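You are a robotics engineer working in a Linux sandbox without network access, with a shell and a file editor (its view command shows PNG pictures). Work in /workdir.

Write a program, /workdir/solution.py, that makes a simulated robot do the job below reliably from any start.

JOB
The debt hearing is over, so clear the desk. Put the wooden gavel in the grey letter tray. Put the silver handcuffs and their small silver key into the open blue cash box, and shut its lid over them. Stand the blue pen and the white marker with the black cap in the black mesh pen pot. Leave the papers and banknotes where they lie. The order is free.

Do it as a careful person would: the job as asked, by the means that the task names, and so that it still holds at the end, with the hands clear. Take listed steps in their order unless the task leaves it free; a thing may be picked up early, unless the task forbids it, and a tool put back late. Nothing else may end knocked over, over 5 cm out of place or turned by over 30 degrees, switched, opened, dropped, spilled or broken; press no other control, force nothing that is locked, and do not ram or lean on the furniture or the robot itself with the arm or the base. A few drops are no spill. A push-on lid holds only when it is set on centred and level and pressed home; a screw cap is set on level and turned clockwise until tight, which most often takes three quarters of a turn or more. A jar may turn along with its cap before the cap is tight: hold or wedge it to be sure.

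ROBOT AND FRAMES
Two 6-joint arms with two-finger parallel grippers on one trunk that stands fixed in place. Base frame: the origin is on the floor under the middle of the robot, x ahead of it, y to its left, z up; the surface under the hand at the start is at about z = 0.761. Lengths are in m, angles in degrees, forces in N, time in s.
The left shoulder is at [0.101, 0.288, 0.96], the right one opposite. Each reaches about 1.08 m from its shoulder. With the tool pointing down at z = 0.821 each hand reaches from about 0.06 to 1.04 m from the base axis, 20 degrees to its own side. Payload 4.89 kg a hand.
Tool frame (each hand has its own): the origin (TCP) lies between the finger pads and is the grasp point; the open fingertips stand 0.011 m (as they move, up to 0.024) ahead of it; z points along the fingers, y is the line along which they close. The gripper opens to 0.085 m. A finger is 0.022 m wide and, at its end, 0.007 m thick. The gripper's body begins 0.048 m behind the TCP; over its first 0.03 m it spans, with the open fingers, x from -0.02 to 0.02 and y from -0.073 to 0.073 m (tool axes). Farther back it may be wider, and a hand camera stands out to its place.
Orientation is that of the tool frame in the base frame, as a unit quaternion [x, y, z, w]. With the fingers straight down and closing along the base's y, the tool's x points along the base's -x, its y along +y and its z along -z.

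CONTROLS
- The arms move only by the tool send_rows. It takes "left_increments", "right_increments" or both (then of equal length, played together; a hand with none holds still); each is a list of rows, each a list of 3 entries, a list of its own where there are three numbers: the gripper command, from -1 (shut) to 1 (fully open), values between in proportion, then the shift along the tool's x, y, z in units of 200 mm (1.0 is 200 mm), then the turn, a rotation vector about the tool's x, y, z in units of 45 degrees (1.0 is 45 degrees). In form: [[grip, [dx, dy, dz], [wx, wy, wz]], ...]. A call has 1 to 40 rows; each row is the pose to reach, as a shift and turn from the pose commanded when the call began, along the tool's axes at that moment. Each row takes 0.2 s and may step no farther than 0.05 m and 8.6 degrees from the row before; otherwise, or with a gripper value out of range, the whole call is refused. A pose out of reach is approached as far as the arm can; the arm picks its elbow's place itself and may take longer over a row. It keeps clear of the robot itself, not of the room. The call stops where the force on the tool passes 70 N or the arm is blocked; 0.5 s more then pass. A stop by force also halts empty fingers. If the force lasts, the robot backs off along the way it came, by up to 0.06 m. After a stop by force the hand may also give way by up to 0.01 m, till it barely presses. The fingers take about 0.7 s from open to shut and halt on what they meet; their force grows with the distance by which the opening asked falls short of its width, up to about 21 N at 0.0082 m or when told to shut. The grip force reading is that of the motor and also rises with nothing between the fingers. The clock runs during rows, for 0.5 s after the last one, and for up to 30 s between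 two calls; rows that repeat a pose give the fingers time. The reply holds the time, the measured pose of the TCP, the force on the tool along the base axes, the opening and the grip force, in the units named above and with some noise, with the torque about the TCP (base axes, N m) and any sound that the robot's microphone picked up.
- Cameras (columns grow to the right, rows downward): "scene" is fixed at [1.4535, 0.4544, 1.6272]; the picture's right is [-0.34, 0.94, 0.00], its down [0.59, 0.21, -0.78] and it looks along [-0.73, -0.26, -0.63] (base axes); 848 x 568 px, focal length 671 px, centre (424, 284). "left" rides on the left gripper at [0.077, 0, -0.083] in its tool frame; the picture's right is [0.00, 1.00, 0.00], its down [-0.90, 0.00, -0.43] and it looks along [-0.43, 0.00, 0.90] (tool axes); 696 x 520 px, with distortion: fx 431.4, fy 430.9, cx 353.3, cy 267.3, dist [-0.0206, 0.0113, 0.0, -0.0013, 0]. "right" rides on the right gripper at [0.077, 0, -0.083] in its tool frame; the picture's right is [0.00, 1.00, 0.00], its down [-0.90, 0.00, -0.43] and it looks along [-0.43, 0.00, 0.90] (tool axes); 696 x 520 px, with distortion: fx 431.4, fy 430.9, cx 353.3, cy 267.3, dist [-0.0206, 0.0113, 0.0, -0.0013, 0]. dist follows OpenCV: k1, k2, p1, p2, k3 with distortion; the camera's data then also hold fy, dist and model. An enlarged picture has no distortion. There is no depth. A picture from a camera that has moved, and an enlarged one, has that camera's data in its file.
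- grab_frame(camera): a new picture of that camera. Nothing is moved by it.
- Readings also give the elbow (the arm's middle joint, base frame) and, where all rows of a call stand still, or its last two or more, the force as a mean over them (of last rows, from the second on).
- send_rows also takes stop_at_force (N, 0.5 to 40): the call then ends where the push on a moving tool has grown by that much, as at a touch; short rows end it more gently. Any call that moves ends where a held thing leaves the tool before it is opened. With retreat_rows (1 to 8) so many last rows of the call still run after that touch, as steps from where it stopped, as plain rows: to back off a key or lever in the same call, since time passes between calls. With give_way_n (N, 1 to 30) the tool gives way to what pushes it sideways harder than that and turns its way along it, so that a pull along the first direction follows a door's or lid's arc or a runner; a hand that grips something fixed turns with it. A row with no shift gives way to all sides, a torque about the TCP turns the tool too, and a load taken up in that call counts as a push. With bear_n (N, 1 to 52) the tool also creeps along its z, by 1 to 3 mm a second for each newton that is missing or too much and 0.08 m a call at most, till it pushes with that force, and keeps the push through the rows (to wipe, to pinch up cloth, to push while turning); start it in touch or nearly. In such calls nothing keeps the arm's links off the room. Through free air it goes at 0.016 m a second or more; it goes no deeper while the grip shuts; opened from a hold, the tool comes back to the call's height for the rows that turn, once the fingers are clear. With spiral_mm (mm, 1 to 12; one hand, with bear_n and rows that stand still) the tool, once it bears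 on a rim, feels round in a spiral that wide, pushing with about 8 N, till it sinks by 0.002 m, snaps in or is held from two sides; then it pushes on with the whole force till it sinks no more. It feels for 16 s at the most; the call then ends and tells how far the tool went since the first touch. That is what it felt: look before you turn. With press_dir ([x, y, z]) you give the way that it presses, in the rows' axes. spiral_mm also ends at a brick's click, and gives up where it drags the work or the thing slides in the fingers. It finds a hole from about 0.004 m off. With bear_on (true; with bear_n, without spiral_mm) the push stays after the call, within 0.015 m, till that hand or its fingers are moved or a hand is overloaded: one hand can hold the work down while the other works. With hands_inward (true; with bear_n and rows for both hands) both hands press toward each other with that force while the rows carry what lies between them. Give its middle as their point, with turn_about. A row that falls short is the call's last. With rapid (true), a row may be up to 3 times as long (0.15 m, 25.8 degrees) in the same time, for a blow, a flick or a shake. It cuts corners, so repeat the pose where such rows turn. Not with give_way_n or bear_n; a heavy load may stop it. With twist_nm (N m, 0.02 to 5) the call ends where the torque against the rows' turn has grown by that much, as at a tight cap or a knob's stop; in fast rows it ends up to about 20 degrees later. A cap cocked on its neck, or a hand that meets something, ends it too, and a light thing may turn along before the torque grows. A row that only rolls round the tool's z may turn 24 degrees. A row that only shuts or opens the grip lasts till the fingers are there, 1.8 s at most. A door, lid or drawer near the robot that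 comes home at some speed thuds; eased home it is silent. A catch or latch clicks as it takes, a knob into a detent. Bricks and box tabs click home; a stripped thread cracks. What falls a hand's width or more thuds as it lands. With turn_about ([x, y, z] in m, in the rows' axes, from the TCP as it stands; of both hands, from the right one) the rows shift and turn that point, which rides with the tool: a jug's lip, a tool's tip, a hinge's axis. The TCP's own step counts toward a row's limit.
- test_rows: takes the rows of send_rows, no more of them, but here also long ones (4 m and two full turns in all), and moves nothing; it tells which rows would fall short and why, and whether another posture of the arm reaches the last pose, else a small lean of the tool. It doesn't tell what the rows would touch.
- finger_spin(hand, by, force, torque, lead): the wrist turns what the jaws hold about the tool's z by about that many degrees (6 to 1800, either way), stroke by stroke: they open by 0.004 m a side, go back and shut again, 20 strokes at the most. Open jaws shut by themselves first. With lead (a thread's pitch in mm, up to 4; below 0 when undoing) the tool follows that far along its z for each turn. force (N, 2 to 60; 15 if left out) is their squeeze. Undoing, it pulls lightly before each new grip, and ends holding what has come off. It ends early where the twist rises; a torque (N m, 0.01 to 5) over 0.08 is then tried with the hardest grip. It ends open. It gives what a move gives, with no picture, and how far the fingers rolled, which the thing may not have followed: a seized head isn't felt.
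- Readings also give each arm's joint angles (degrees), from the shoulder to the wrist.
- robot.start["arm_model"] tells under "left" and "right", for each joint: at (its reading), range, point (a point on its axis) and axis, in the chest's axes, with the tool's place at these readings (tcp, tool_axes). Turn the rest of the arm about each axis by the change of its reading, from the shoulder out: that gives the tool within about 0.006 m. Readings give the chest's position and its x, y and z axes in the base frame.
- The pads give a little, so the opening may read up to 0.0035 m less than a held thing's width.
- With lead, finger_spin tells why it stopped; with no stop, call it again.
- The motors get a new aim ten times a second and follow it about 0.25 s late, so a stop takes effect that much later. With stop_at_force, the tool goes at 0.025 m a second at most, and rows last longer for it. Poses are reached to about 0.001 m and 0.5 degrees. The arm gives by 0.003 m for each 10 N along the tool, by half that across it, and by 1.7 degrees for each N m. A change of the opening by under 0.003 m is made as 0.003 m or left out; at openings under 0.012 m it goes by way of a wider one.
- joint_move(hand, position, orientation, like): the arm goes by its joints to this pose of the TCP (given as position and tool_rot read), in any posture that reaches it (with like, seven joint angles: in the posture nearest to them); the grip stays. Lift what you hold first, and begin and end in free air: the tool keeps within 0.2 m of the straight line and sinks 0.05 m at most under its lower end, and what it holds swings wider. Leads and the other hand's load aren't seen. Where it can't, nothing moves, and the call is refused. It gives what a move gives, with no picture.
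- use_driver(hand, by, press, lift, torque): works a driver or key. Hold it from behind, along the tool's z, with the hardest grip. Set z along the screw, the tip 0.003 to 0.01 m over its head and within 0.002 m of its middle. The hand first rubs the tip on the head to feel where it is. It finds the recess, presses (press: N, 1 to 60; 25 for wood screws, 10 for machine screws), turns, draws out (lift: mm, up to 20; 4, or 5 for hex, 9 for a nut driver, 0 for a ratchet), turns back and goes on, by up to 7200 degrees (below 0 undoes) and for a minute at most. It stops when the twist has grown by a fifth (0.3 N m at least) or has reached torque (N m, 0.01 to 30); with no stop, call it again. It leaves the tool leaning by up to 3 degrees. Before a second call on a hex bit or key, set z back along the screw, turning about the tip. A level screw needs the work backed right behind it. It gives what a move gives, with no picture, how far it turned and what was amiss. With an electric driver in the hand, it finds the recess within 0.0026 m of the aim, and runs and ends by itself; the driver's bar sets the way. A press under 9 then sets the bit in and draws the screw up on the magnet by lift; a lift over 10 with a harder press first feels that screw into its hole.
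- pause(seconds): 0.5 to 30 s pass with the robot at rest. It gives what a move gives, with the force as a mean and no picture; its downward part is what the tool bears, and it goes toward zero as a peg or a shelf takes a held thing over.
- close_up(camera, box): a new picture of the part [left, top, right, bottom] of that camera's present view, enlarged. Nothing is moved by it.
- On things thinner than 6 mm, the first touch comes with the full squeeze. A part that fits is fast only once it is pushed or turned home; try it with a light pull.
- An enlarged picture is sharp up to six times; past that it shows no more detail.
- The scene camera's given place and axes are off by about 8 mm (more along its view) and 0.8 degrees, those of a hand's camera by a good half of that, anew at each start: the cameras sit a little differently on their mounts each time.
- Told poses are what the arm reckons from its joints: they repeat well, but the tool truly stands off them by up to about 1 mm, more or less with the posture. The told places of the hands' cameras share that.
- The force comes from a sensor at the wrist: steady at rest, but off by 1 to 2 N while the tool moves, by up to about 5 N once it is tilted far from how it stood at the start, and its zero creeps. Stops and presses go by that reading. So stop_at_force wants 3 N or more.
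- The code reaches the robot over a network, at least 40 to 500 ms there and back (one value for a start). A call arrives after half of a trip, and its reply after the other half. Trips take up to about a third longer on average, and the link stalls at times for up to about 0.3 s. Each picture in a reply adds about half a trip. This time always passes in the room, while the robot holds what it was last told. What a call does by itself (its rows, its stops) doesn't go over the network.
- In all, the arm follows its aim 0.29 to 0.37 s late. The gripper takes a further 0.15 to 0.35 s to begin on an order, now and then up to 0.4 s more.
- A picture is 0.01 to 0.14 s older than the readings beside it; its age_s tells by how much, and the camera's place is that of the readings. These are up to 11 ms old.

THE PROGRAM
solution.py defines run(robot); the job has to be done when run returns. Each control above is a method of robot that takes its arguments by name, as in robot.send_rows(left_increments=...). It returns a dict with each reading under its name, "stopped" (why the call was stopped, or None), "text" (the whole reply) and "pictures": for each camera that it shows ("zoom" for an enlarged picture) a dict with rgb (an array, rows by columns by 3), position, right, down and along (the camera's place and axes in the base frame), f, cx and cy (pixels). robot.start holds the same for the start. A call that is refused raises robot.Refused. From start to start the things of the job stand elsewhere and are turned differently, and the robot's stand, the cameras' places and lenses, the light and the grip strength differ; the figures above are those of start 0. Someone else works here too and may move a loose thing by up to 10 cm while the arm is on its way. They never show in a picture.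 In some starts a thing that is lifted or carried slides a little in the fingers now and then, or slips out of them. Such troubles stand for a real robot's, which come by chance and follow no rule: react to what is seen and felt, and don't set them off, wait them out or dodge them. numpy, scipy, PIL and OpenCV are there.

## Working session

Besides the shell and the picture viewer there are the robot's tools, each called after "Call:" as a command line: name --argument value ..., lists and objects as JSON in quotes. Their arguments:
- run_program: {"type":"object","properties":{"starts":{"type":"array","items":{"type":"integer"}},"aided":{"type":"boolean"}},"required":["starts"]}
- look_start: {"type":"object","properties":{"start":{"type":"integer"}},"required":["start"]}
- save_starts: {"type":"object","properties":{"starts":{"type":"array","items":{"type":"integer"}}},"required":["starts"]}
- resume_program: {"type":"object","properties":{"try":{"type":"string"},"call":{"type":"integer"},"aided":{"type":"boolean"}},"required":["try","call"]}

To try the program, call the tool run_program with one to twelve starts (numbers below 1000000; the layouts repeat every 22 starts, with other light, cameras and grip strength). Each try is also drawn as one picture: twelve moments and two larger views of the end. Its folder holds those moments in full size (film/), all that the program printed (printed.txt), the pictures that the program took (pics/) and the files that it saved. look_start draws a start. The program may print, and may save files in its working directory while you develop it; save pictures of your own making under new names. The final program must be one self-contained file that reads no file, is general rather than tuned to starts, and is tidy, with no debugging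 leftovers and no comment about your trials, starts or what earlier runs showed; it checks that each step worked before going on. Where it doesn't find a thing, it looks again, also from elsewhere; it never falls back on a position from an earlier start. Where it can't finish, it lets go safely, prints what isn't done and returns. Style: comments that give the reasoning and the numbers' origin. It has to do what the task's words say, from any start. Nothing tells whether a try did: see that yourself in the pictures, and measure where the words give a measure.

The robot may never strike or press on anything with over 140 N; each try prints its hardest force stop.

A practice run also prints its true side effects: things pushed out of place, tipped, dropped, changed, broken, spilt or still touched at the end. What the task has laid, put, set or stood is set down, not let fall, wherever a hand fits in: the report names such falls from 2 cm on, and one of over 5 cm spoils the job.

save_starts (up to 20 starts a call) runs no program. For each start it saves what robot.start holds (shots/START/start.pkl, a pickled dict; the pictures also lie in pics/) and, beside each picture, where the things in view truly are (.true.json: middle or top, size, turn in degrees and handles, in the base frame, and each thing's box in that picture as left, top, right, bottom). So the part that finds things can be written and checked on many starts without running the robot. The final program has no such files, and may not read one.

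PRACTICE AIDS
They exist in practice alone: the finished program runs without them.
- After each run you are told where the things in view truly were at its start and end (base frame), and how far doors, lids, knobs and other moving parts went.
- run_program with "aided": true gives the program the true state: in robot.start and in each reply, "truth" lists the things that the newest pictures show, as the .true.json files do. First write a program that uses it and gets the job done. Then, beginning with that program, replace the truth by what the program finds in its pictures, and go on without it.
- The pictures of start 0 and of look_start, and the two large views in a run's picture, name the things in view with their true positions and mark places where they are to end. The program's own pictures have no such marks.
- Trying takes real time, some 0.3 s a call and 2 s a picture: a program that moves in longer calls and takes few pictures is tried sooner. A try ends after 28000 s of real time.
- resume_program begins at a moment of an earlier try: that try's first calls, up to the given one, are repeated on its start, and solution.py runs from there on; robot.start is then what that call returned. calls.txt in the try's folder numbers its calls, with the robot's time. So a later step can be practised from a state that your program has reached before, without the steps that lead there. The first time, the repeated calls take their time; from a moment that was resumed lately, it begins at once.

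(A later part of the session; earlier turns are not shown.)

```bash
cd /workdir; mkdir -p dev; cat > dev/table.py <<'E'
import json,glob,pickle
import numpy as np
def truth(s):
    T={}
    for c in ('scene','left','right'):
        for t in json.load(open(f'/workdir/shots/{s}/pics/000_{c}.true.json'))['things']:
            T.setdefault(t['name'],t)
    return T
if __name__=='__main__':
  names=set()
  for s in range(40): names|=set(truth(s))
  for n in sorted(names):
    print(n)
    for s in range(26):
        t=truth(s).get(n)
        print('  ',s,{k:v for k,v in t.items() if k not in('name','box')} if t else None)
E
python3 dev/table.py | sed "s/'//g"; python3 -c "
import pickle
d=pickle.load(open('shots/0/start.pkl','rb'))
for k,v in d.items():
    if k!='pictures': print(k,v)
print({k:v for k,v in d['pictures']['left'].items() if k!='rgb'})
"
```

```text
banknote
   0 None
   1 None
   2 None
   3 None
   4 None
   5 None
   6 None
   7 None
   8 None
   9 None
   10 None
   11 None
   12 None
   13 None
   14 None
   15 None
   16 None
   17 None
   18 None
   19 None
   20 None
   21 None
   22 None
   23 None
   24 None
   25 None
calculator
   0 None
   1 None
   2 {centre: [0.844, 0.491, 0.775], size: [0.1, 0.145, 0.02], yaw: -100.0, tilt: 0, foot_top_z: [0.765, 0.785]}
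   3 None
   4 None
   5 None
   6 None
   7 None
   8 None
   9 None
   10 None
   11 None
   12 None
   13 None
   14 None
   15 None
   16 None
   17 None
   18 None
   19 None
   20 None
   21 {centre: [0.833, 0.434, 0.775], size: [0.1, 0.145, 0.02], yaw: -96.0, tilt: 0, foot_top_z: [0.765, 0.785]}
   22 {centre: [0.85, 0.522, 0.779], size: [0.1, 0.145, 0.02], yaw: -95.0, tilt: 0, foot_top_z: [0.769, 0.789]}
   23 None
   24 None
   25 None
cash box
   0 {centre: [0.452, 0.425, 0.787], size: [0.25, 0.168, 0.053], yaw: 22.0, tilt: 0, foot_top_z: [0.761, 0.814]}
   1 {centre: [0.508, 0.51, 0.796], size: [0.25, 0.168, 0.053], yaw: -86.0, tilt: 0, foot_top_z: [0.769, 0.822]}
   2 {centre: [0.571, 0.358, 0.791], size: [0.25, 0.168, 0.053], yaw: 82.0, tilt: 0, foot_top_z: [0.765, 0.818]}
   3 {centre: [0.429, 0.237, 0.783], size: [0.25, 0.168, 0.053], yaw: -48.0, tilt: 0, foot_top_z: [0.757, 0.81]}
   4 {centre: [0.497, 0.507, 0.784], size: [0.25, 0.168, 0.053], yaw: -80.0, tilt: 0, foot_top_z: [0.758, 0.811]}
   5 {centre: [0.542, 0.39, 0.789], size: [0.25, 0.168, 0.053], yaw: 98.0, tilt: 0, foot_top_z: [0.763, 0.816]}
   6 {centre: [0.374, 0.5, 0.795], size: [0.25, 0.168, 0.053], yaw: -108.0, tilt: 0, foot_top_z: [0.769, 0.822]}
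   7 {centre: [0.555, 0.35, 0.793], size: [0.25, 0.168, 0.053], yaw: 85.0, tilt: 0, foot_top_z: [0.766, 0.819]}
   8 {centre: [0.639, 0.16, 0.785], size: [0.25, 0.168, 0.053], yaw: 75.0, tilt: 0, foot_top_z: [0.758, 0.811]}
   9 {centre: [0.478, 0.042, 0.779], size: [0.25, 0.168, 0.053], yaw: -128.0, tilt: 0, foot_top_z: [0.753, 0.806]}
   10 {centre: [0.513, 0.44, 0.792], size: [0.25, 0.168, 0.053], yaw: -121.0, tilt: 0, foot_top_z: [0.765, 0.818]}
   11 {centre: [0.544, 0.274, 0.796], size: [0.25, 0.168, 0.053], yaw: 51.0, tilt: 0, foot_top_z: [0.77, 0.823]}
   12 {centre: [0.566, 0.367, 0.784], size: [0.25, 0.168, 0.053], yaw: -105.0, tilt: 0, foot_top_z: [0.757, 0.81]}
   13 {centre: [0.509, 0.575, 0.777], size: [0.25, 0.168, 0.053], yaw: 45.0, tilt: 0, foot_top_z: [0.751, 0.804]}
   14 {centre: [0.45, 0.419, 0.787], size: [0.25, 0.168, 0.053], yaw: 27.0, tilt: 0, foot_top_z: [0.76, 0.814]}
   15 {centre: [0.461, 0.074, 0.78], size: [0.25, 0.168, 0.053], yaw: 156.0, tilt: 0, foot_top_z: [0.754, 0.807]}
   16 {centre: [0.403, 0.317, 0.791], size: [0.25, 0.168, 0.053], yaw: 16.0, tilt: 0, foot_top_z: [0.765, 0.818]}
   17 {centre: [0.486, 0.437, 0.794], size: [0.25, 0.168, 0.053], yaw: -151.0, tilt: 0, foot_top_z: [0.767, 0.82]}
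   18 {centre: [0.418, 0.227, 0.792], size: [0.25, 0.168, 0.053], yaw: -167.0, tilt: 0, foot_top_z: [0.766, 0.819]}
   19 {centre: [0.491, 0.268, 0.784], size: [0.25, 0.168, 0.053], yaw: -51.0, tilt: 0, foot_top_z: [0.757, 0.81]}
   20 {centre: [0.344, 0.337, 0.784], size: [0.25, 0.168, 0.053], yaw: -172.0, tilt: 0, foot_top_z: [0.757, 0.81]}
   21 {centre: [0.423, 0.505, 0.791], size: [0.25, 0.168, 0.053], yaw: -158.0, tilt: 0, foot_top_z: [0.765, 0.818]}
   22 {centre: [0.452, 0.425, 0.796], size: [0.25, 0.168, 0.053], yaw: 22.0, tilt: 0, foot_top_z: [0.769, 0.823]}
   23 {centre: [0.508, 0.51, 0.784], size: [0.25, 0.168, 0.053], yaw: -86.0, tilt: 0, foot_top_z: [0.758, 0.811]}
   24 {centre: [0.571, 0.358, 0.782], size: [0.25, 0.168, 0.053], yaw: 82.0, tilt: 0, foot_top_z: [0.756, 0.809]}
   25 {centre: [0.429, 0.237, 0.79], size: [0.25, 0.168, 0.053], yaw: -48.0, tilt: 0, foot_top_z: [0.764, 0.817]}
cash box lid
   0 {centre: [0.404, 0.545, 0.895], handles: [[0.401, 0.551, 0.981]], moves: turns, axis: [-0.93, -0.37, 0.0], pivot: [0.42, 0.505, 0.815], now: 105.0, shut_open: [0.0, 105.0]}
   1 {centre: [0.637, 0.52, 0.903], handles: [[0.644, 0.52, 0.989]], moves: turns, axis: [-0.08, 1.0, 0.0], pivot: [0.593, 0.517, 0.824], now: 105.0, shut_open: [0.0, 105.0]}
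   2 {centre: [0.443, 0.376, 0.899], handles: [[0.436, 0.377, 0.985]], moves: turns, axis: [-0.14, -0.99, 0.0], pivot: [0.486, 0.37, 0.819], now: 105.0, shut_open: [0.0, 105.0]}
   3 {centre: [0.525, 0.325, 0.891], handles: [[0.53, 0.329, 0.977]], moves: turns, axis: [-0.67, 0.74, 0.0], pivot: [0.492, 0.295, 0.811], now: 105.0, shut_open: [0.0, 105.0]}
   4 {centre: [0.625, 0.53, 0.892], handles: [[0.631, 0.531, 0.978]], moves: turns, axis: [-0.17, 0.98, 0.0], pivot: [0.582, 0.522, 0.812], now: 105.0, shut_open: [0.0, 105.0]}
   5 {centre: [0.413, 0.372, 0.897], handles: [[0.407, 0.371, 0.983]], moves: turns, axis: [0.14, -0.99, 0.0], pivot: [0.457, 0.378, 0.817], now: 105.0, shut_open: [0.0, 105.0]}
   6 {centre: [0.498, 0.46, 0.903], handles: [[0.504, 0.459, 0.989]], moves: turns, axis: [0.3, 0.95, 0.0], pivot: [0.456, 0.474, 0.823], now: 105.0, shut_open: [0.0, 105.0]}
   7 {centre: [0.426, 0.361, 0.9], handles: [[0.419, 0.362, 0.986]], moves: turns, axis: [-0.09, -1.0, 0.0], pivot: [0.47, 0.358, 0.821], now: 105.0, shut_open: [0.0, 105.0]}
   8 {centre: [0.513, 0.194, 0.892], handles: [[0.507, 0.196, 0.978]], moves: turns, axis: [-0.26, -0.97, 0.0], pivot: [0.556, 0.183, 0.813], now: 105.0, shut_open: [0.0, 105.0]}
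   9 {centre: [0.581, -0.037, 0.887], handles: [[0.586, -0.041, 0.973]], moves: turns, axis: [0.61, 0.79, 0.0], pivot: [0.546, -0.01, 0.807], now: 105.0, shut_open: [0.0, 105.0]}
   10 {centre: [0.625, 0.374, 0.899], handles: [[0.63, 0.37, 0.985]], moves: turns, axis: [0.51, 0.86, 0.0], pivot: [0.587, 0.396, 0.82], now: 105.0, shut_open: [0.0, 105.0]}
   11 {centre: [0.443, 0.356, 0.904], handles: [[0.438, 0.36, 0.99]], moves: turns, axis: [-0.63, -0.77, 0.0], pivot: [0.477, 0.328, 0.824], now: 105.0, shut_open: [0.0, 105.0]}
   12 {centre: [0.691, 0.333, 0.891], handles: [[0.698, 0.331, 0.977]], moves: turns, axis: [0.26, 0.96, 0.0], pivot: [0.649, 0.344, 0.812], now: 105.0, shut_open: [0.0, 105.0]}
   13 {centre: [0.416, 0.667, 0.885], handles: [[0.411, 0.671, 0.971]], moves: turns, axis: [-0.7, -0.71, 0.0], pivot: [0.447, 0.636, 0.805], now: 105.0, shut_open: [0.0, 105.0]}
   14 {centre: [0.391, 0.535, 0.895], handles: [[0.388, 0.541, 0.981]], moves: turns, axis: [-0.89, -0.45, 0.0], pivot: [0.411, 0.495, 0.815], now: 105.0, shut_open: [0.0, 105.0]}
   15 {centre: [0.407, -0.045, 0.888], handles: [[0.405, -0.05, 0.974]], moves: turns, axis: [0.91, -0.41, 0.0], pivot: [0.425, -0.004, 0.808], now: 105.0, shut_open: [0.0, 105.0]}
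   16 {centre: [0.368, 0.442, 0.899], handles: [[0.366, 0.448, 0.985]], moves: turns, axis: [-0.96, -0.27, 0.0], pivot: [0.38, 0.4, 0.819], now: 105.0, shut_open: [0.0, 105.0]}
   17 {centre: [0.549, 0.324, 0.901], handles: [[0.552, 0.318, 0.987]], moves: turns, axis: [0.88, 0.48, 0.0], pivot: [0.528, 0.362, 0.822], now: 105.0, shut_open: [0.0, 105.0]}
   18 {centre: [0.447, 0.101, 0.9], handles: [[0.449, 0.094, 0.986]], moves: turns, axis: [0.97, 0.23, 0.0], pivot: [0.437, 0.144, 0.82], now: 105.0, shut_open: [0.0, 105.0]}
   19 {centre: [0.592, 0.35, 0.891], handles: [[0.597, 0.354, 0.977]], moves: turns, axis: [-0.63, 0.78, 0.0], pivot: [0.558, 0.322, 0.812], now: 105.0, shut_open: [0.0, 105.0]}
   20 {centre: [0.362, 0.208, 0.891], handles: [[0.363, 0.201, 0.977]], moves: turns, axis: [0.99, 0.14, 0.0], pivot: [0.356, 0.251, 0.812], now: 105.0, shut_open: [0.0, 105.0]}
   21 {centre: [0.471, 0.384, 0.899], handles: [[0.473, 0.378, 0.985]], moves: turns, axis: [0.93, 0.37, 0.0], pivot: [0.455, 0.425, 0.819], now: 105.0, shut_open: [0.0, 105.0]}
   22 {centre: [0.404, 0.545, 0.904], handles: [[0.401, 0.551, 0.99]], moves: turns, axis: [-0.93, -0.37, 0.0], pivot: [0.42, 0.505, 0.824], now: 105.0, shut_open: [0.0, 105.0]}
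   23 {centre: [0.637, 0.52, 0.892], handles: [[0.644, 0.52, 0.978]], moves: turns, axis: [-0.08, 1.0, 0.0], pivot: [0.593, 0.517, 0.812], now: 105.0, shut_open: [0.0, 105.0]}
   24 {centre: [0.443, 0.376, 0.89], handles: [[0.436, 0.377, 0.976]], moves: turns, axis: [-0.14, -0.99, 0.0], pivot: [0.486, 0.37, 0.81], now: 105.0, shut_open: [0.0, 105.0]}
   25 {centre: [0.525, 0.325, 0.898], handles: [[0.53, 0.329, 0.984]], moves: turns, axis: [-0.67, 0.74, 0.0], pivot: [0.492, 0.295, 0.818], now: 105.0, shut_open: [0.0, 105.0]}
chain link
   0 None
   1 None
   2 None
   3 None
   4 None
   5 None
   6 None
   7 None
   8 None
   9 None
   10 None
   11 None
   12 None
   13 None
   14 None
   15 None
   16 None
   17 None
   18 {centre: [0.785, -0.136, 0.77], moves: turns, axis: [-0.44, -0.21, 0.87], pivot: [0.781, -0.124, 0.77], now: 1.8, shut_open: [0.0, 100.0]}
   19 None
   20 None
   21 None
   22 None
   23 None
   24 None
   25 None
chain swivel
   0 None
   1 None
   2 None
   3 None
   4 None
   5 None
   6 None
   7 None
   8 None
   9 None
   10 None
   11 None
   12 None
   13 None
   14 None
   15 None
   16 None
   17 None
   18 {centre: [0.794, -0.148, 0.771], moves: turns, axis: [0.04, -0.82, 0.57], pivot: [0.79, -0.149, 0.771], now: 2.2, shut_open: [0.0, 100.0]}
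   19 None
   20 None
   21 None
   22 None
   23 None
   24 None
   25 None
gavel
   0 {centre: [1.002, 0.091, 0.785], size: [0.285, 0.046, 0.069], yaw: -110.0, tilt: 6, foot_top_z: [0.736, 0.834]}
   1 {centre: [0.993, 0.017, 0.793], size: [0.285, 0.046, 0.069], yaw: -111.0, tilt: 6, foot_top_z: [0.744, 0.843]}
   2 {centre: [0.958, 0.049, 0.789], size: [0.285, 0.046, 0.069], yaw: -115.0, tilt: 6, foot_top_z: [0.739, 0.838]}
   3 {centre: [0.973, -0.026, 0.781], size: [0.285, 0.046, 0.069], yaw: -107.0, tilt: 6, foot_top_z: [0.731, 0.83]}
   4 {centre: [0.934, -0.02, 0.782], size: [0.285, 0.046, 0.069], yaw: -116.0, tilt: 6, foot_top_z: [0.733, 0.831]}
   5 {centre: [0.956, 0.015, 0.787], size: [0.285, 0.046, 0.069], yaw: -108.0, tilt: 6, foot_top_z: [0.737, 0.836]}
   6 {centre: [0.948, 0.048, 0.793], size: [0.285, 0.046, 0.069], yaw: -112.0, tilt: 6, foot_top_z: [0.743, 0.842]}
   7 {centre: [0.98, -0.083, 0.79], size: [0.285, 0.046, 0.069], yaw: -118.0, tilt: 6, foot_top_z: [0.741, 0.839]}
   8 {centre: [0.989, -0.19, 0.782], size: [0.285, 0.046, 0.069], yaw: -117.0, tilt: 6, foot_top_z: [0.733, 0.831]}
   9 {centre: [0.945, -0.164, 0.777], size: [0.285, 0.046, 0.069], yaw: -116.0, tilt: 6, foot_top_z: [0.728, 0.826]}
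   10 {centre: [0.931, -0.057, 0.789], size: [0.285, 0.046, 0.069], yaw: -117.0, tilt: 6, foot_top_z: [0.74, 0.838]}
   11 {centre: [0.943, 0.001, 0.794], size: [0.285, 0.046, 0.069], yaw: -113.0, tilt: 6, foot_top_z: [0.745, 0.843]}
   12 {centre: [0.996, -0.125, 0.781], size: [0.285, 0.046, 0.069], yaw: -114.0, tilt: 6, foot_top_z: [0.732, 0.831]}
   13 {centre: [1.036, 0.076, 0.775], size: [0.285, 0.046, 0.069], yaw: -111.0, tilt: 6, foot_top_z: [0.725, 0.824]}
   14 {centre: [0.941, -0.082, 0.785], size: [0.285, 0.046, 0.069], yaw: -117.0, tilt: 6, foot_top_z: [0.735, 0.834]}
   15 {centre: [0.97, -0.215, 0.778], size: [0.285, 0.046, 0.069], yaw: -119.0, tilt: 6, foot_top_z: [0.729, 0.827]}
   16 {centre: [0.931, -0.205, 0.789], size: [0.285, 0.046, 0.069], yaw: -117.0, tilt: 6, foot_top_z: [0.739, 0.838]}
   17 {centre: [0.93, -0.062, 0.791], size: [0.285, 0.046, 0.069], yaw: -116.0, tilt: 6, foot_top_z: [0.742, 0.84]}
   18 {centre: [0.931, -0.126, 0.79], size: [0.285, 0.046, 0.069], yaw: -115.0, tilt: 6, foot_top_z: [0.741, 0.839]}
   19 {centre: [0.944, 0.059, 0.781], size: [0.285, 0.046, 0.069], yaw: -112.0, tilt: 6, foot_top_z: [0.732, 0.83]}
   20 {centre: [0.955, 0.026, 0.781], size: [0.285, 0.046, 0.069], yaw: -109.0, tilt: 6, foot_top_z: [0.732, 0.831]}
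   21 {centre: [0.974, 0.0, 0.789], size: [0.285, 0.046, 0.069], yaw: -111.0, tilt: 6, foot_top_z: [0.739, 0.838]}
   22 {centre: [1.002, 0.091, 0.794], size: [0.285, 0.046, 0.069], yaw: -110.0, tilt: 6, foot_top_z: [0.744, 0.843]}
   23 {centre: [0.993, 0.017, 0.782], size: [0.285, 0.046, 0.069], yaw: -111.0, tilt: 6, foot_top_z: [0.733, 0.831]}
   24 {centre: [0.958, 0.049, 0.78], size: [0.285, 0.046, 0.069], yaw: -115.0, tilt: 6, foot_top_z: [0.731, 0.829]}
   25 {centre: [0.973, -0.026, 0.788], size: [0.285, 0.046, 0.069], yaw: -107.0, tilt: 6, foot_top_z: [0.738, 0.837]}
handcuff key
   0 {centre: [0.383, 0.26, 0.763], size: [0.042, 0.018, 0.005], yaw: 111.0, tilt: 2, foot_top_z: [0.76, 0.765]}
   1 {centre: [0.575, 0.015, 0.771], size: [0.042, 0.018, 0.005], yaw: -61.0, tilt: 2, foot_top_z: [0.769, 0.774]}
   2 {centre: [0.353, 0.239, 0.766], size: [0.042, 0.018, 0.005], yaw: 92.0, tilt: 2, foot_top_z: [0.764, 0.769]}
   3 None
   4 {centre: [0.503, 0.083, 0.76], size: [0.042, 0.018, 0.005], yaw: -157.0, tilt: 2, foot_top_z: [0.757, 0.762]}
   5 {centre: [0.356, 0.054, 0.764], size: [0.042, 0.018, 0.005], yaw: 100.0, tilt: 2, foot_top_z: [0.762, 0.767]}
   6 {centre: [0.381, 0.123, 0.77], size: [0.042, 0.018, 0.005], yaw: 89.0, tilt: 2, foot_top_z: [0.768, 0.773]}
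   7 {centre: [0.305, 0.045, 0.768], size: [0.042, 0.018, 0.005], yaw: -108.0, tilt: 2, foot_top_z: [0.765, 0.77]}
   8 {centre: [0.667, -0.129, 0.76], size: [0.042, 0.018, 0.005], yaw: 137.0, tilt: 2, foot_top_z: [0.757, 0.763]}
   9 {centre: [0.279, 0.007, 0.754], size: [0.042, 0.018, 0.005], yaw: -162.0, tilt: 2, foot_top_z: [0.752, 0.757]}
   10 {centre: [0.35, -0.096, 0.767], size: [0.042, 0.018, 0.005], yaw: -152.0, tilt: 2, foot_top_z: [0.765, 0.77]}
   11 {centre: [0.612, 0.074, 0.772], size: [0.042, 0.018, 0.005], yaw: 146.0, tilt: 2, foot_top_z: [0.769, 0.774]}
   12 {centre: [0.524, 0.102, 0.759], size: [0.042, 0.018, 0.005], yaw: -28.0, tilt: 2, foot_top_z: [0.757, 0.762]}
   13 {centre: [0.509, 0.034, 0.752], size: [0.042, 0.018, 0.005], yaw: 57.0, tilt: 2, foot_top_z: [0.75, 0.755]}
   14 None
   15 {centre: [0.631, -0.221, 0.756], size: [0.042, 0.018, 0.005], yaw: 54.0, tilt: 2, foot_top_z: [0.753, 0.758]}
   16 {centre: [0.415, -0.044, 0.766], size: [0.042, 0.018, 0.005], yaw: 174.0, tilt: 2, foot_top_z: [0.764, 0.769]}
   17 {centre: [0.261, 0.118, 0.769], size: [0.042, 0.018, 0.005], yaw: -143.0, tilt: 2, foot_top_z: [0.767, 0.772]}
   18 {centre: [0.487, -0.242, 0.768], size: [0.042, 0.018, 0.005], yaw: -167.0, tilt: 2, foot_top_z: [0.765, 0.77]}
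   19 {centre: [0.245, 0.056, 0.759], size: [0.042, 0.018, 0.005], yaw: 148.0, tilt: 2, foot_top_z: [0.756, 0.762]}
   20 {centre: [0.544, 0.077, 0.759], size: [0.042, 0.018, 0.005], yaw: -120.0, tilt: 2, foot_top_z: [0.757, 0.762]}
   21 {centre: [0.515, 0.061, 0.766], size: [0.042, 0.018, 0.005], yaw: 124.0, tilt: 2, foot_top_z: [0.764, 0.769]}
   22 {centre: [0.383, 0.26, 0.771], size: [0.042, 0.018, 0.005], yaw: 111.0, tilt: 2, foot_top_z: [0.769, 0.774]}
   23 {centre: [0.575, 0.015, 0.76], size: [0.042, 0.018, 0.005], yaw: -61.0, tilt: 2, foot_top_z: [0.757, 0.762]}
   24 {centre: [0.353, 0.239, 0.757], size: [0.042, 0.018, 0.005], yaw: 92.0, tilt: 2, foot_top_z: [0.755, 0.76]}
< truncated lines 216-299 >
....182, 0.77], size: [0.135, 0.02, 0.018], yaw: 13.0, tilt: 0, foot_top_z: [0.761, 0.779]}
   1 {centre: [0.909, -0.201, 0.778], size: [0.135, 0.02, 0.018], yaw: 0.0, tilt: 0, foot_top_z: [0.769, 0.787]}
   2 {centre: [0.76, -0.174, 0.774], size: [0.135, 0.02, 0.018], yaw: -170.0, tilt: 0, foot_top_z: [0.765, 0.783]}
   3 {centre: [0.808, -0.282, 0.766], size: [0.135, 0.02, 0.018], yaw: -172.0, tilt: 0, foot_top_z: [0.757, 0.775]}
   4 {centre: [0.636, -0.343, 0.767], size: [0.135, 0.02, 0.018], yaw: -94.0, tilt: 0, foot_top_z: [0.758, 0.776]}
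   5 {centre: [0.748, -0.22, 0.772], size: [0.135, 0.02, 0.018], yaw: -22.0, tilt: 0, foot_top_z: [0.763, 0.781]}
   6 {centre: [0.881, -0.165, 0.778], size: [0.135, 0.02, 0.018], yaw: 11.0, tilt: 0, foot_top_z: [0.769, 0.787]}
   7 {centre: [0.778, -0.289, 0.775], size: [0.135, 0.02, 0.018], yaw: 154.0, tilt: 0, foot_top_z: [0.766, 0.784]}
   8 {centre: [0.755, -0.434, 0.767], size: [0.135, 0.02, 0.018], yaw: 5.0, tilt: 0, foot_top_z: [0.758, 0.776]}
   9 {centre: [0.716, -0.412, 0.762], size: [0.135, 0.02, 0.018], yaw: 6.0, tilt: 0, foot_top_z: [0.753, 0.771]}
   10 {centre: [0.725, -0.274, 0.774], size: [0.135, 0.02, 0.018], yaw: -168.0, tilt: 0, foot_top_z: [0.765, 0.783]}
   11 {centre: [0.776, -0.225, 0.779], size: [0.135, 0.02, 0.018], yaw: -179.0, tilt: 0, foot_top_z: [0.77, 0.788]}
   12 {centre: [0.87, -0.325, 0.766], size: [0.135, 0.02, 0.018], yaw: 3.0, tilt: 0, foot_top_z: [0.757, 0.775]}
   13 {centre: [0.813, -0.168, 0.76], size: [0.135, 0.02, 0.018], yaw: -15.0, tilt: 0, foot_top_z: [0.751, 0.769]}
   14 {centre: [0.691, -0.3, 0.77], size: [0.135, 0.02, 0.018], yaw: 144.0, tilt: 0, foot_top_z: [0.76, 0.779]}
   15 {centre: [0.698, -0.506, 0.763], size: [0.135, 0.02, 0.018], yaw: 156.0, tilt: 0, foot_top_z: [0.754, 0.772]}
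   16 {centre: [0.764, -0.415, 0.774], size: [0.135, 0.02, 0.018], yaw: -17.0, tilt: 0, foot_top_z: [0.765, 0.783]}
   17 {centre: [0.717, -0.29, 0.776], size: [0.135, 0.02, 0.018], yaw: -176.0, tilt: 0, foot_top_z: [0.767, 0.785]}
   18 {centre: [0.86, -0.324, 0.775], size: [0.135, 0.02, 0.018], yaw: 164.0, tilt: 0, foot_top_z: [0.766, 0.784]}
   19 {centre: [0.736, -0.248, 0.766], size: [0.135, 0.02, 0.018], yaw: 9.0, tilt: 0, foot_top_z: [0.757, 0.775]}
   20 {centre: [0.77, -0.219, 0.766], size: [0.135, 0.02, 0.018], yaw: 27.0, tilt: 0, foot_top_z: [0.757, 0.775]}
   21 {centre: [0.749, -0.246, 0.774], size: [0.135, 0.02, 0.018], yaw: -48.0, tilt: 0, foot_top_z: [0.765, 0.783]}
   22 {centre: [0.803, -0.182, 0.779], size: [0.135, 0.02, 0.018], yaw: 13.0, tilt: 0, foot_top_z: [0.769, 0.788]}
   23 {centre: [0.909, -0.201, 0.767], size: [0.135, 0.02, 0.018], yaw: 0.0, tilt: 0, foot_top_z: [0.758, 0.776]}
   24 {centre: [0.76, -0.174, 0.765], size: [0.135, 0.02, 0.018], yaw: -170.0, tilt: 0, foot_top_z: [0.756, 0.774]}
   25 {centre: [0.808, -0.282, 0.773], size: [0.135, 0.02, 0.018], yaw: -172.0, tilt: 0, foot_top_z: [0.764, 0.782]}
pen
   0 {centre: [0.803, -0.243, 0.766], size: [0.142, 0.012, 0.01], yaw: -2.0, tilt: 0, foot_top_z: [0.761, 0.771]}
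   1 {centre: [0.776, -0.243, 0.774], size: [0.142, 0.012, 0.01], yaw: -69.0, tilt: 0, foot_top_z: [0.769, 0.779]}
   2 {centre: [0.727, -0.254, 0.77], size: [0.142, 0.012, 0.01], yaw: 171.0, tilt: 0, foot_top_z: [0.765, 0.775]}
   3 {centre: [0.848, -0.357, 0.762], size: [0.142, 0.012, 0.01], yaw: -145.0, tilt: 0, foot_top_z: [0.757, 0.767]}
   4 {centre: [0.695, -0.228, 0.763], size: [0.142, 0.012, 0.01], yaw: -4.0, tilt: 0, foot_top_z: [0.758, 0.768]}
   5 {centre: [0.796, -0.322, 0.768], size: [0.142, 0.012, 0.01], yaw: -23.0, tilt: 0, foot_top_z: [0.763, 0.773]}
   6 {centre: [0.766, -0.277, 0.774], size: [0.142, 0.012, 0.01], yaw: -27.0, tilt: 0, foot_top_z: [0.769, 0.779]}
   7 {centre: [0.766, -0.389, 0.771], size: [0.142, 0.012, 0.01], yaw: -33.0, tilt: 0, foot_top_z: [0.766, 0.776]}
   8 {centre: [0.84, -0.523, 0.763], size: [0.142, 0.012, 0.01], yaw: -3.0, tilt: 0, foot_top_z: [0.758, 0.768]}
   9 {centre: [0.737, -0.474, 0.758], size: [0.142, 0.012, 0.01], yaw: -32.0, tilt: 0, foot_top_z: [0.753, 0.763]}
   10 {centre: [0.723, -0.366, 0.77], size: [0.142, 0.012, 0.01], yaw: -32.0, tilt: 0, foot_top_z: [0.765, 0.775]}
   11 {centre: [0.773, -0.275, 0.775], size: [0.142, 0.012, 0.01], yaw: -180.0, tilt: 0, foot_top_z: [0.77, 0.78]}
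   12 {centre: [0.793, -0.459, 0.762], size: [0.142, 0.012, 0.01], yaw: -18.0, tilt: 0, foot_top_z: [0.757, 0.767]}
   13 {centre: [0.856, -0.251, 0.756], size: [0.142, 0.012, 0.01], yaw: -27.0, tilt: 0, foot_top_z: [0.751, 0.761]}
   14 {centre: [0.716, -0.417, 0.765], size: [0.142, 0.012, 0.01], yaw: 5.0, tilt: 0, foot_top_z: [0.76, 0.771]}
   15 {centre: [0.647, -0.72, 0.759], size: [0.142, 0.012, 0.01], yaw: -95.0, tilt: 0, foot_top_z: [0.754, 0.764]}
   16 {centre: [0.73, -0.506, 0.77], size: [0.142, 0.012, 0.01], yaw: 34.0, tilt: 0, foot_top_z: [0.765, 0.775]}
   17 {centre: [0.833, -0.4, 0.772], size: [0.142, 0.012, 0.01], yaw: -4.0, tilt: 0, foot_top_z: [0.767, 0.777]}
   18 {centre: [0.755, -0.385, 0.771], size: [0.142, 0.012, 0.01], yaw: -175.0, tilt: 0, foot_top_z: [0.766, 0.776]}
   19 {centre: [0.8, -0.3, 0.762], size: [0.142, 0.012, 0.01], yaw: 7.0, tilt: 0, foot_top_z: [0.757, 0.767]}
   20 {centre: [0.798, -0.345, 0.762], size: [0.142, 0.012, 0.01], yaw: 6.0, tilt: 0, foot_top_z: [0.757, 0.767]}
   21 {centre: [0.872, -0.269, 0.77], size: [0.142, 0.012, 0.01], yaw: -100.0, tilt: 0, foot_top_z: [0.765, 0.775]}
   22 {centre: [0.803, -0.243, 0.774], size: [0.142, 0.012, 0.01], yaw: -2.0, tilt: 0, foot_top_z: [0.769, 0.78]}
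   23 {centre: [0.776, -0.243, 0.763], size: [0.142, 0.012, 0.01], yaw: -69.0, tilt: 0, foot_top_z: [0.758, 0.768]}
   24 {centre: [0.727, -0.254, 0.761], size: [0.142, 0.012, 0.01], yaw: 171.0, tilt: 0, foot_top_z: [0.756, 0.766]}
   25 {centre: [0.847, -0.357, 0.769], size: [0.142, 0.012, 0.01], yaw: -145.0, tilt: 0, foot_top_z: [0.764, 0.774]}
pen pot
   0 {centre: [0.647, -0.028, 0.81], size: [0.08, 0.08, 0.098], yaw: -139.0, tilt: 0, foot_top_z: [0.761, 0.859]}
   1 {centre: [0.512, -0.09, 0.818], size: [0.08, 0.08, 0.098], yaw: 104.0, tilt: 0, foot_top_z: [0.769, 0.867]}
   2 {centre: [0.336, -0.021, 0.814], size: [0.08, 0.08, 0.098], yaw: 0.0, tilt: 0, foot_top_z: [0.765, 0.863]}
   3 {centre: [0.343, -0.179, 0.806], size: [0.08, 0.08, 0.098], yaw: 119.0, tilt: 0, foot_top_z: [0.757, 0.855]}
   4 {centre: [0.476, -0.07, 0.807], size: [0.08, 0.08, 0.098], yaw: -31.0, tilt: 0, foot_top_z: [0.758, 0.856]}
   5 {centre: [0.464, 0.169, 0.812], size: [0.08, 0.08, 0.098], yaw: 16.0, tilt: 0, foot_top_z: [0.763, 0.861]}
   6 {centre: [0.532, 0.257, 0.818], size: [0.08, 0.08, 0.098], yaw: 128.0, tilt: 0, foot_top_z: [0.769, 0.867]}
   7 {centre: [0.478, -0.012, 0.815], size: [0.08, 0.08, 0.098], yaw: 160.0, tilt: 0, foot_top_z: [0.766, 0.864]}
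   8 {centre: [0.434, -0.08, 0.807], size: [0.08, 0.08, 0.098], yaw: 36.0, tilt: 0, foot_top_z: [0.758, 0.856]}
   9 {centre: [0.487, -0.221, 0.802], size: [0.08, 0.08, 0.098], yaw: 7.0, tilt: 0, foot_top_z: [0.753, 0.851]}
   10 {centre: [0.431, 0.001, 0.814], size: [0.08, 0.08, 0.098], yaw: 38.0, tilt: 0, foot_top_z: [0.765, 0.863]}
   11 {centre: [0.462, -0.176, 0.819], size: [0.08, 0.08, 0.098], yaw: -87.0, tilt: 0, foot_top_z: [0.77, 0.868]}
   12 {centre: [0.575, -0.164, 0.806], size: [0.08, 0.08, 0.098], yaw: -89.0, tilt: 0, foot_top_z: [0.757, 0.855]}
   13 {centre: [0.625, 0.254, 0.8], size: [0.08, 0.08, 0.098], yaw: 22.0, tilt: 0, foot_top_z: [0.751, 0.849]}
   14 {centre: [0.444, -0.101, 0.809], size: [0.08, 0.08, 0.098], yaw: 66.0, tilt: 0, foot_top_z: [0.76, 0.858]}
   15 {centre: [0.467, -0.287, 0.803], size: [0.08, 0.08, 0.098], yaw: 168.0, tilt: 0, foot_top_z: [0.754, 0.852]}
   16 {centre: [0.314, -0.134, 0.814], size: [0.08, 0.08, 0.098], yaw: 151.0, tilt: 0, foot_top_z: [0.765, 0.863]}
   17 {centre: [0.448, -0.035, 0.816], size: [0.08, 0.08, 0.098], yaw: 147.0, tilt: 0, foot_top_z: [0.767, 0.865]}
   18 {centre: [0.454, -0.127, 0.815], size: [0.08, 0.08, 0.098], yaw: -143.0, tilt: 0, foot_top_z: [0.766, 0.864]}
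   19 {centre: [0.332, 0.037, 0.806], size: [0.08, 0.08, 0.098], yaw: -8.0, tilt: 0, foot_top_z: [0.757, 0.855]}
   20 {centre: [0.428, 0.042, 0.806], size: [0.08, 0.08, 0.098], yaw: 35.0, tilt: 0, foot_top_z: [0.757, 0.855]}
   21 {centre: [0.412, -0.13, 0.814], size: [0.08, 0.08, 0.098], yaw: -95.0, tilt: 0, foot_top_z: [0.765, 0.863]}
   22 {centre: [0.647, -0.028, 0.818], size: [0.08, 0.08, 0.098], yaw: -139.0, tilt: 0, foot_top_z: [0.769, 0.867]}
   23 {centre: [0.512, -0.09, 0.807], size: [0.08, 0.08, 0.098], yaw: 104.0, tilt: 0, foot_top_z: [0.758, 0.856]}
   24 {centre: [0.336, -0.021, 0.805], size: [0.08, 0.08, 0.098], yaw: 0.0, tilt: 0, foot_top_z: [0.756, 0.854]}
   25 {centre: [0.343, -0.179, 0.813], size: [0.08, 0.08, 0.098], yaw: 119.0, tilt: 0, foot_top_z: [0.764, 0.862]}
ruler
   0 None
   1 None
   2 {centre: [0.715, 0.695, 0.766], size: [0.312, 0.034, 0.003], yaw: -91.0, tilt: 0, foot_top_z: [0.765, 0.768]}
   3 None
   4 None
   5 None
   6 None
   7 None
   8 None
   9 None
   10 None
   11 None
   12 None
   13 None
   14 None
   15 None
   16 None
   17 None
   18 None
   19 None
   20 None
   21 {centre: [0.692, 0.63, 0.766], size: [0.312, 0.034, 0.003], yaw: -87.0, tilt: 0, foot_top_z: [0.765, 0.768]}
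   22 None
   23 None
   24 None
   25 None
signed letter
   0 None
   1 None
   2 None
   3 None
   4 None
   5 None
   6 None
   7 None
   8 None
   9 None
   10 None
   11 None
   12 None
   13 None
   14 None
   15 None
   16 None
   17 None
   18 {centre: [0.777, -0.169, 0.766], corners: [[0.905, -0.184, 0.767], [0.748, -0.044, 0.766], [0.65, -0.155, 0.766], [0.806, -0.295, 0.766]], top_z: 0.767, own_corners: [[0.748, -0.044, 0.766], [0.65, -0.155, 0.766], [0.806, -0.295, 0.766], [0.905, -0.184, 0.767]], lies_open: 1.0}
   19 None
   20 None
   21 None
   22 None
   23 None
   24 None
   25 None
tray
   0 {top: [0.517, -0.279, 0.765], size: [0.22, 0.315], yaw: -65.0}
   1 {top: [0.523, -0.51, 0.773], size: [0.22, 0.315], yaw: -111.0}
   2 {top: [0.355, -0.27, 0.769], size: [0.22, 0.315], yaw: -172.0}
   3 {top: [0.518, -0.478, 0.761], size: [0.22, 0.315], yaw: -173.0}
   4 {top: [0.361, -0.342, 0.762], size: [0.22, 0.315], yaw: -25.0}
   5 {top: [0.485, -0.366, 0.767], size: [0.22, 0.315], yaw: -33.0}
   6 {top: [0.502, -0.27, 0.773], size: [0.22, 0.315], yaw: 7.0}
   7 {top: [0.547, -0.488, 0.77], size: [0.22, 0.315], yaw: 172.0}
   8 {top: [0.435, -0.401, 0.762], size: [0.22, 0.315], yaw: 30.0}
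   9 {top: [0.373, -0.51, 0.757], size: [0.22, 0.315], yaw: 9.0}
   10 {top: [0.426, -0.524, 0.769], size: [0.22, 0.315], yaw: 105.0}
   11 {top: [0.359, -0.492, 0.774], size: [0.22, 0.315], yaw: 89.0}
   12 {top: [0.483, -0.586, 0.761], size: [0.22, 0.315], yaw: 144.0}
   13 {top: [0.589, -0.4, 0.755], size: [0.22, 0.315], yaw: 173.0}
   14 {top: [0.402, -0.386, 0.764], size: [0.22, 0.315], yaw: 62.0}
   15 {top: [0.312, -0.591, 0.758], size: [0.22, 0.315], yaw: -10.0}
   16 {top: [0.453, -0.654, 0.769], size: [0.22, 0.315], yaw: 150.0}
   17 {top: [0.428, -0.479, 0.771], size: [0.22, 0.315], yaw: 12.0}
   18 {top: [0.413, -0.572, 0.77], size: [0.22, 0.315], yaw: 31.0}
   19 {top: [0.434, -0.283, 0.761], size: [0.22, 0.315], yaw: -64.0}
   20 {top: [0.467, -0.289, 0.761], size: [0.22, 0.315], yaw: -90.0}
   21 {top: [0.487, -0.392, 0.769], size: [0.22, 0.315], yaw: -103.0}
   22 {top: [0.517, -0.279, 0.773], size: [0.22, 0.315], yaw: -65.0}
   23 {top: [0.523, -0.51, 0.762], size: [0.22, 0.315], yaw: -111.0}
   24 {top: [0.355, -0.27, 0.76], size: [0.22, 0.315], yaw: -172.0}
   25 {top: [0.517, -0.478, 0.768], size: [0.22, 0.315], yaw: -173.0}
stopped None
text time_s: 0.0
left_position: [0.4702, 0.4062, 1.1426]
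left_tool_rot: [0.001, 1.0, 0.0, 0.0]
left_ft_force: [0.0, 0.0, 0.0]
left_wrist_torque: [0.0, 0.0, 0.0]
left_gripper_width: 0.0852
left_grasp_force: 0.0
left_joint angles: [-17.2, -14.1, 0.0, 102.3, 88.1, 90.0, -17.3]
left_elbow: [-0.0369, 0.3831, 1.3719]
right_position: [0.4716, -0.0484, 1.1494]
right_tool_rot: [0.0, 1.0, 0.0, 0.0]
right_ft_force: [0.0, 0.0, 0.0]
right_wrist_torque: [0.0, 0.0, 0.0]
right_gripper_width: 0.0852
right_grasp_force: 0.1
right_joint angles: [28.1, 6.3, 0.0, 82.4, 88.6, 90.0, 28.1]
right_elbow: [0.0981, -0.3921, 1.3818]
chest position: [-0.0002, -0.0002, 0.96]
chest axes: [[1.0, -0.0004, 0.0], [0.0004, 1.0, 0.0], [0.0, 0.0, 1.0]]
time_s 0.0
left_position [0.4702, 0.4062, 1.1426]
left_tool_rot [0.001, 1.0, 0.0, 0.0]
left_ft_force [0.0, 0.0, 0.0]
left_wrist_torque [0.0, 0.0, 0.0]
left_gripper_width 0.0852
left_grasp_force 0.0
left_joint angles [-17.2, -14.1, 0.0, 102.3, 88.1, 90.0, -17.3]
left_elbow [-0.0369, 0.3831, 1.3719]
right_position [0.4716, -0.0484, 1.1494]
right_tool_rot [0.0, 1.0, 0.0, 0.0]
right_ft_force [0.0, 0.0, 0.0]
right_wrist_torque [0.0, 0.0, 0.0]
right_gripper_width 0.0852
right_grasp_force 0.1
right_joint angles [28.1, 6.3, 0.0, 82.4, 88.6, 90.0, 28.1]
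right_elbow [0.0981, -0.3921, 1.3818]
chest position [-0.0002, -0.0002, 0.96]
chest axes [[1.0, -0.0004, 0.0], [0.0004, 1.0, 0.0], [0.0, 0.0, 1.0]]
arm_model {'left': {'at': [-17.19, -14.14, 0.0, 102.32, 88.13, 89.98, -17.26], 'range': [[-170.0, 170.0], [-95.0, 112.0], [0.0, 0.0], [2.0, 164.0], [-66.0, 273.0], [-170.0, 170.0], [-175.0, 175.0]], 'point': [[0.06, 0.42, 0.0], [0.1008, 0.2882, 0.0], [0.1008, 0.2882, 0.0], [-0.0371, 0.3826, 0.4121], [0.3372, 0.4984, 0.4246], [0.3747, 0.3771, 0.4246], [0.4702, 0.4066, 0.3246]], 'axis': [[0.0, 0.0, -1.0], [-0.2955, 0.9553, 0.0], [0.0, 0.0, 0.0], [-0.2955, 0.9553, 0.0], [0.2955, -0.9553, 0.0], [0.9553, 0.2955, -0.0008], [0.0006, 0.0005, 1.0]], 'slides': [False, False, False, False, False, False, False], 'tcp': [0.4701, 0.4065, 0.1825], 'tool_axes': [[-1.0, 0.0012, 0.0006], [0.0012, 1.0, -0.0005], [-0.0006, -0.0005, -1.0]]}, 'right': {'at': [28.1, 6.27, 0.0, 82.38, 88.62, 90.01, 28.12], 'range': [[-170.0, 170.0], [-95.0, 112.0], [0.0, 0.0], [2.0, 164.0], [-66.0, 273.0], [-170.0, 170.0], [-175.0, 175.0]], 'point': [[0.06, -0.42, 0.0], [-0.005, -0.2983, 0.0], [-0.005, -0.2983, 0.0], [0.0977, -0.392, 0.4225], [0.4433, -0.2073, 0.4317], [0.3835, -0.0953, 0.4317], [0.4717, -0.0482, 0.3316]], 'axis': [[0.0, 0.0, 1.0], [-0.4711, 0.8821, 0.0], [0.0, 0.0, 0.0], [-0.4711, 0.8821, 0.0], [0.4711, -0.8821, 0.0], [-0.8821, -0.4711, 0.0007], [-0.0005, -0.0004, -1.0]], 'slides': [False, False, False, False, False, False, False], 'tcp': [0.4716, -0.0483, 0.1895], 'tool_axes': [[-1.0, 0.0002, 0.0005], [0.0002, 1.0, -0.0004], [-0.0005, -0.0004, -1.0]]}}
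{'position': array([0.3938, 0.4073, 1.2252]), 'right': array([ 1.9e-03,  1.0e+00, -7.0e-04]), 'down': array([ 0.9032, -0.0014,  0.4293]), 'along': array([ 0.4293, -0.0014, -0.9032]), 'f': 431.4, 'cx': 353.3, 'cy': 267.3, 'fy': 430.9, 'dist': array([-0.0206,  0.0113,  0.    , -0.0013,  0.    ]), 'model': 'radial', 'age_s': 0.04}
```

```bash
cd /workdir; cat > dev/mont.py <<'E'
import cv2,sys,numpy as np
def mont(files,out,cols=2,scale=1.0,labels=None):
    ims=[]
    for i,f in enumerate(files):
        im=cv2.imread(f) if isinstance(f,str) else f.copy()
        im=cv2.resize(im,None,fx=scale,fy=scale,interpolation=cv2.INTER_AREA if scale<1 else cv2.INTER_CUBIC)
        lab=labels[i] if labels else (f[-28:] if isinstance(f,str) else str(i))
        cv2.putText(im,lab,(4,16),0,0.5,(0,255,0),1)
        ims.append(im)
    h=max(i.shape[0] for i in ims);w=max(i.shape[1] for i in ims)
    rows=(len(ims)+cols-1)//cols
    M=np.zeros((rows*h,cols*w,3),np.uint8)
    for i,im in enumerate(ims):
        M[i//cols*h:i//cols*h+im.shape[0],i%cols*w:i%cols*w+im.shape[1]]=im
    cv2.imwrite(out,M)
if __name__=='__main__':
    mont(sys.argv[4:],sys.argv[1],int(sys.argv[2]),float(sys.argv[3]))
E
python3 dev/mont.py dev/m1.png 2 1 shots/{1,2,3,4,5,6}/pics/000_scene.png
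python3 dev/mont.py dev/m2.png 3 0.75 shots/{7,8,9,10,11,12,13,14,15}/pics/000_scene.png
python3 dev/mont.py dev/m3.png 3 0.75 shots/{16,17,18,19,20,21,22,23,24}/pics/000_scene.png
cd dev; python3 -c "
from table import *
names=set()
for s in range(40): names|=set(truth(s))
print(names)
for s in range(22):
    t=truth(s).get('handcuffs'); print(s,t and (t['centre'],t['yaw'],t['size']))
for s in range(40):
  for n,t in truth(s).items():
    if 'chain' in n or 'cuff' in n and n not in ('handcuffs','handcuff key') or 'bank' in n: print(s,t)
"
```

```text
{'calculator', 'handcuff key', 'tray', 'chain swivel', 'cash box lid', 'pen', 'cash box', 'marker pen', 'gavel', 'chain link', 'signed letter', 'handcuffs', 'highlighter', 'banknote', 'ruler', 'pen pot', 'letter tray'}
0 ([0.886, 0.166, 0.766], -87.0, [0.084, 0.06, 0.008])
1 ([0.879, 0.094, 0.774], -88.0, [0.084, 0.06, 0.008])
2 ([0.849, 0.133, 0.769], -92.0, [0.084, 0.06, 0.008])
3 ([0.854, 0.042, 0.761], -84.0, [0.084, 0.06, 0.008])
4 ([0.827, 0.066, 0.763], -93.0, [0.084, 0.06, 0.008])
5 ([0.839, 0.086, 0.767], -85.0, [0.084, 0.06, 0.008])
6 ([0.835, 0.126, 0.773], -89.0, [0.084, 0.06, 0.008])
7 ([0.876, 0.006, 0.771], -95.0, [0.084, 0.06, 0.008])
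8 ([0.885, -0.101, 0.763], -95.0, [0.084, 0.06, 0.008])
9 ([0.84, -0.077, 0.757], -94.0, [0.084, 0.06, 0.008])
10 ([0.826, 0.031, 0.77], -94.0, [0.084, 0.06, 0.008])
11 ([0.833, 0.082, 0.775], -90.0, [0.084, 0.06, 0.008])
12 ([0.886, -0.043, 0.762], -91.0, [0.084, 0.06, 0.008])
13 ([0.923, 0.153, 0.755], -89.0, [0.084, 0.06, 0.008])
14 ([0.836, 0.005, 0.765], -94.0, [0.084, 0.06, 0.008])
15 ([0.868, -0.124, 0.759], -96.0, [0.084, 0.06, 0.008])
16 ([0.826, -0.117, 0.769], -94.0, [0.084, 0.06, 0.008])
17 ([0.824, 0.024, 0.772], -93.0, [0.084, 0.06, 0.008])
18 ([0.823, -0.042, 0.77], -92.0, [0.084, 0.06, 0.008])
19 ([0.831, 0.138, 0.762], -89.0, [0.084, 0.06, 0.008])
20 ([0.839, 0.099, 0.762], -86.0, [0.084, 0.06, 0.008])
21 ([0.861, 0.077, 0.769], -88.0, [0.084, 0.06, 0.008])
18 {'name': 'chain swivel', 'centre': [0.794, -0.148, 0.771], 'moves': 'turns', 'axis': [0.04, -0.82, 0.57], 'pivot': [0.79, -0.149, 0.771], 'now': 2.2, 'shut_open': [0.0, 100.0]}
18 {'name': 'chain link', 'centre': [0.785, -0.136, 0.77], 'moves': 'turns', 'axis': [-0.44, -0.21, 0.87], 'pivot': [0.781, -0.124, 0.77], 'now': 1.8, 'shut_open': [0.0, 100.0], 'box': [277, 360, 290, 368]}
33 {'name': 'banknote', 'centre': [0.832, 0.158, 0.761], 'corners': [[0.877, 0.229, 0.762], [0.813, 0.24, 0.76], [0.787, 0.086, 0.761], [0.852, 0.075, 0.762]], 'top_z': 0.762, 'own_corners': [[0.813, 0.24, 0.76], [0.787, 0.086, 0.761], [0.852, 0.075, 0.762], [0.877, 0.229, 0.762]], 'lies_open': 1.0, 'box': [578, 322, 631, 369]}
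33 {'name': 'chain swivel', 'centre': [0.805, 0.046, 0.764], 'moves': 'turns', 'axis': [-0.78, -0.62, -0.02], 'pivot': [0.808, 0.049, 0.764], 'now': -5.5, 'shut_open': [0.0, 180.0]}
36 {'name': 'chain swivel', 'centre': [0.803, -0.101, 0.767], 'moves': 'turns', 'axis': [0.01, -0.82, 0.57], 'pivot': [0.8, -0.101, 0.767], 'now': 2.2, 'shut_open': [0.0, 100.0]}
36 {'name': 'chain link', 'centre': [0.795, -0.087, 0.767], 'moves': 'turns', 'axis': [-0.45, -0.2, 0.87], 'pivot': [0.791, -0.075, 0.766], 'now': 1.8, 'shut_open': [0.0, 100.0], 'box': [232, 361, 246, 369]}
```

View /workdir/dev/m1.png

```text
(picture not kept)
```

View /workdir/dev/m2.png

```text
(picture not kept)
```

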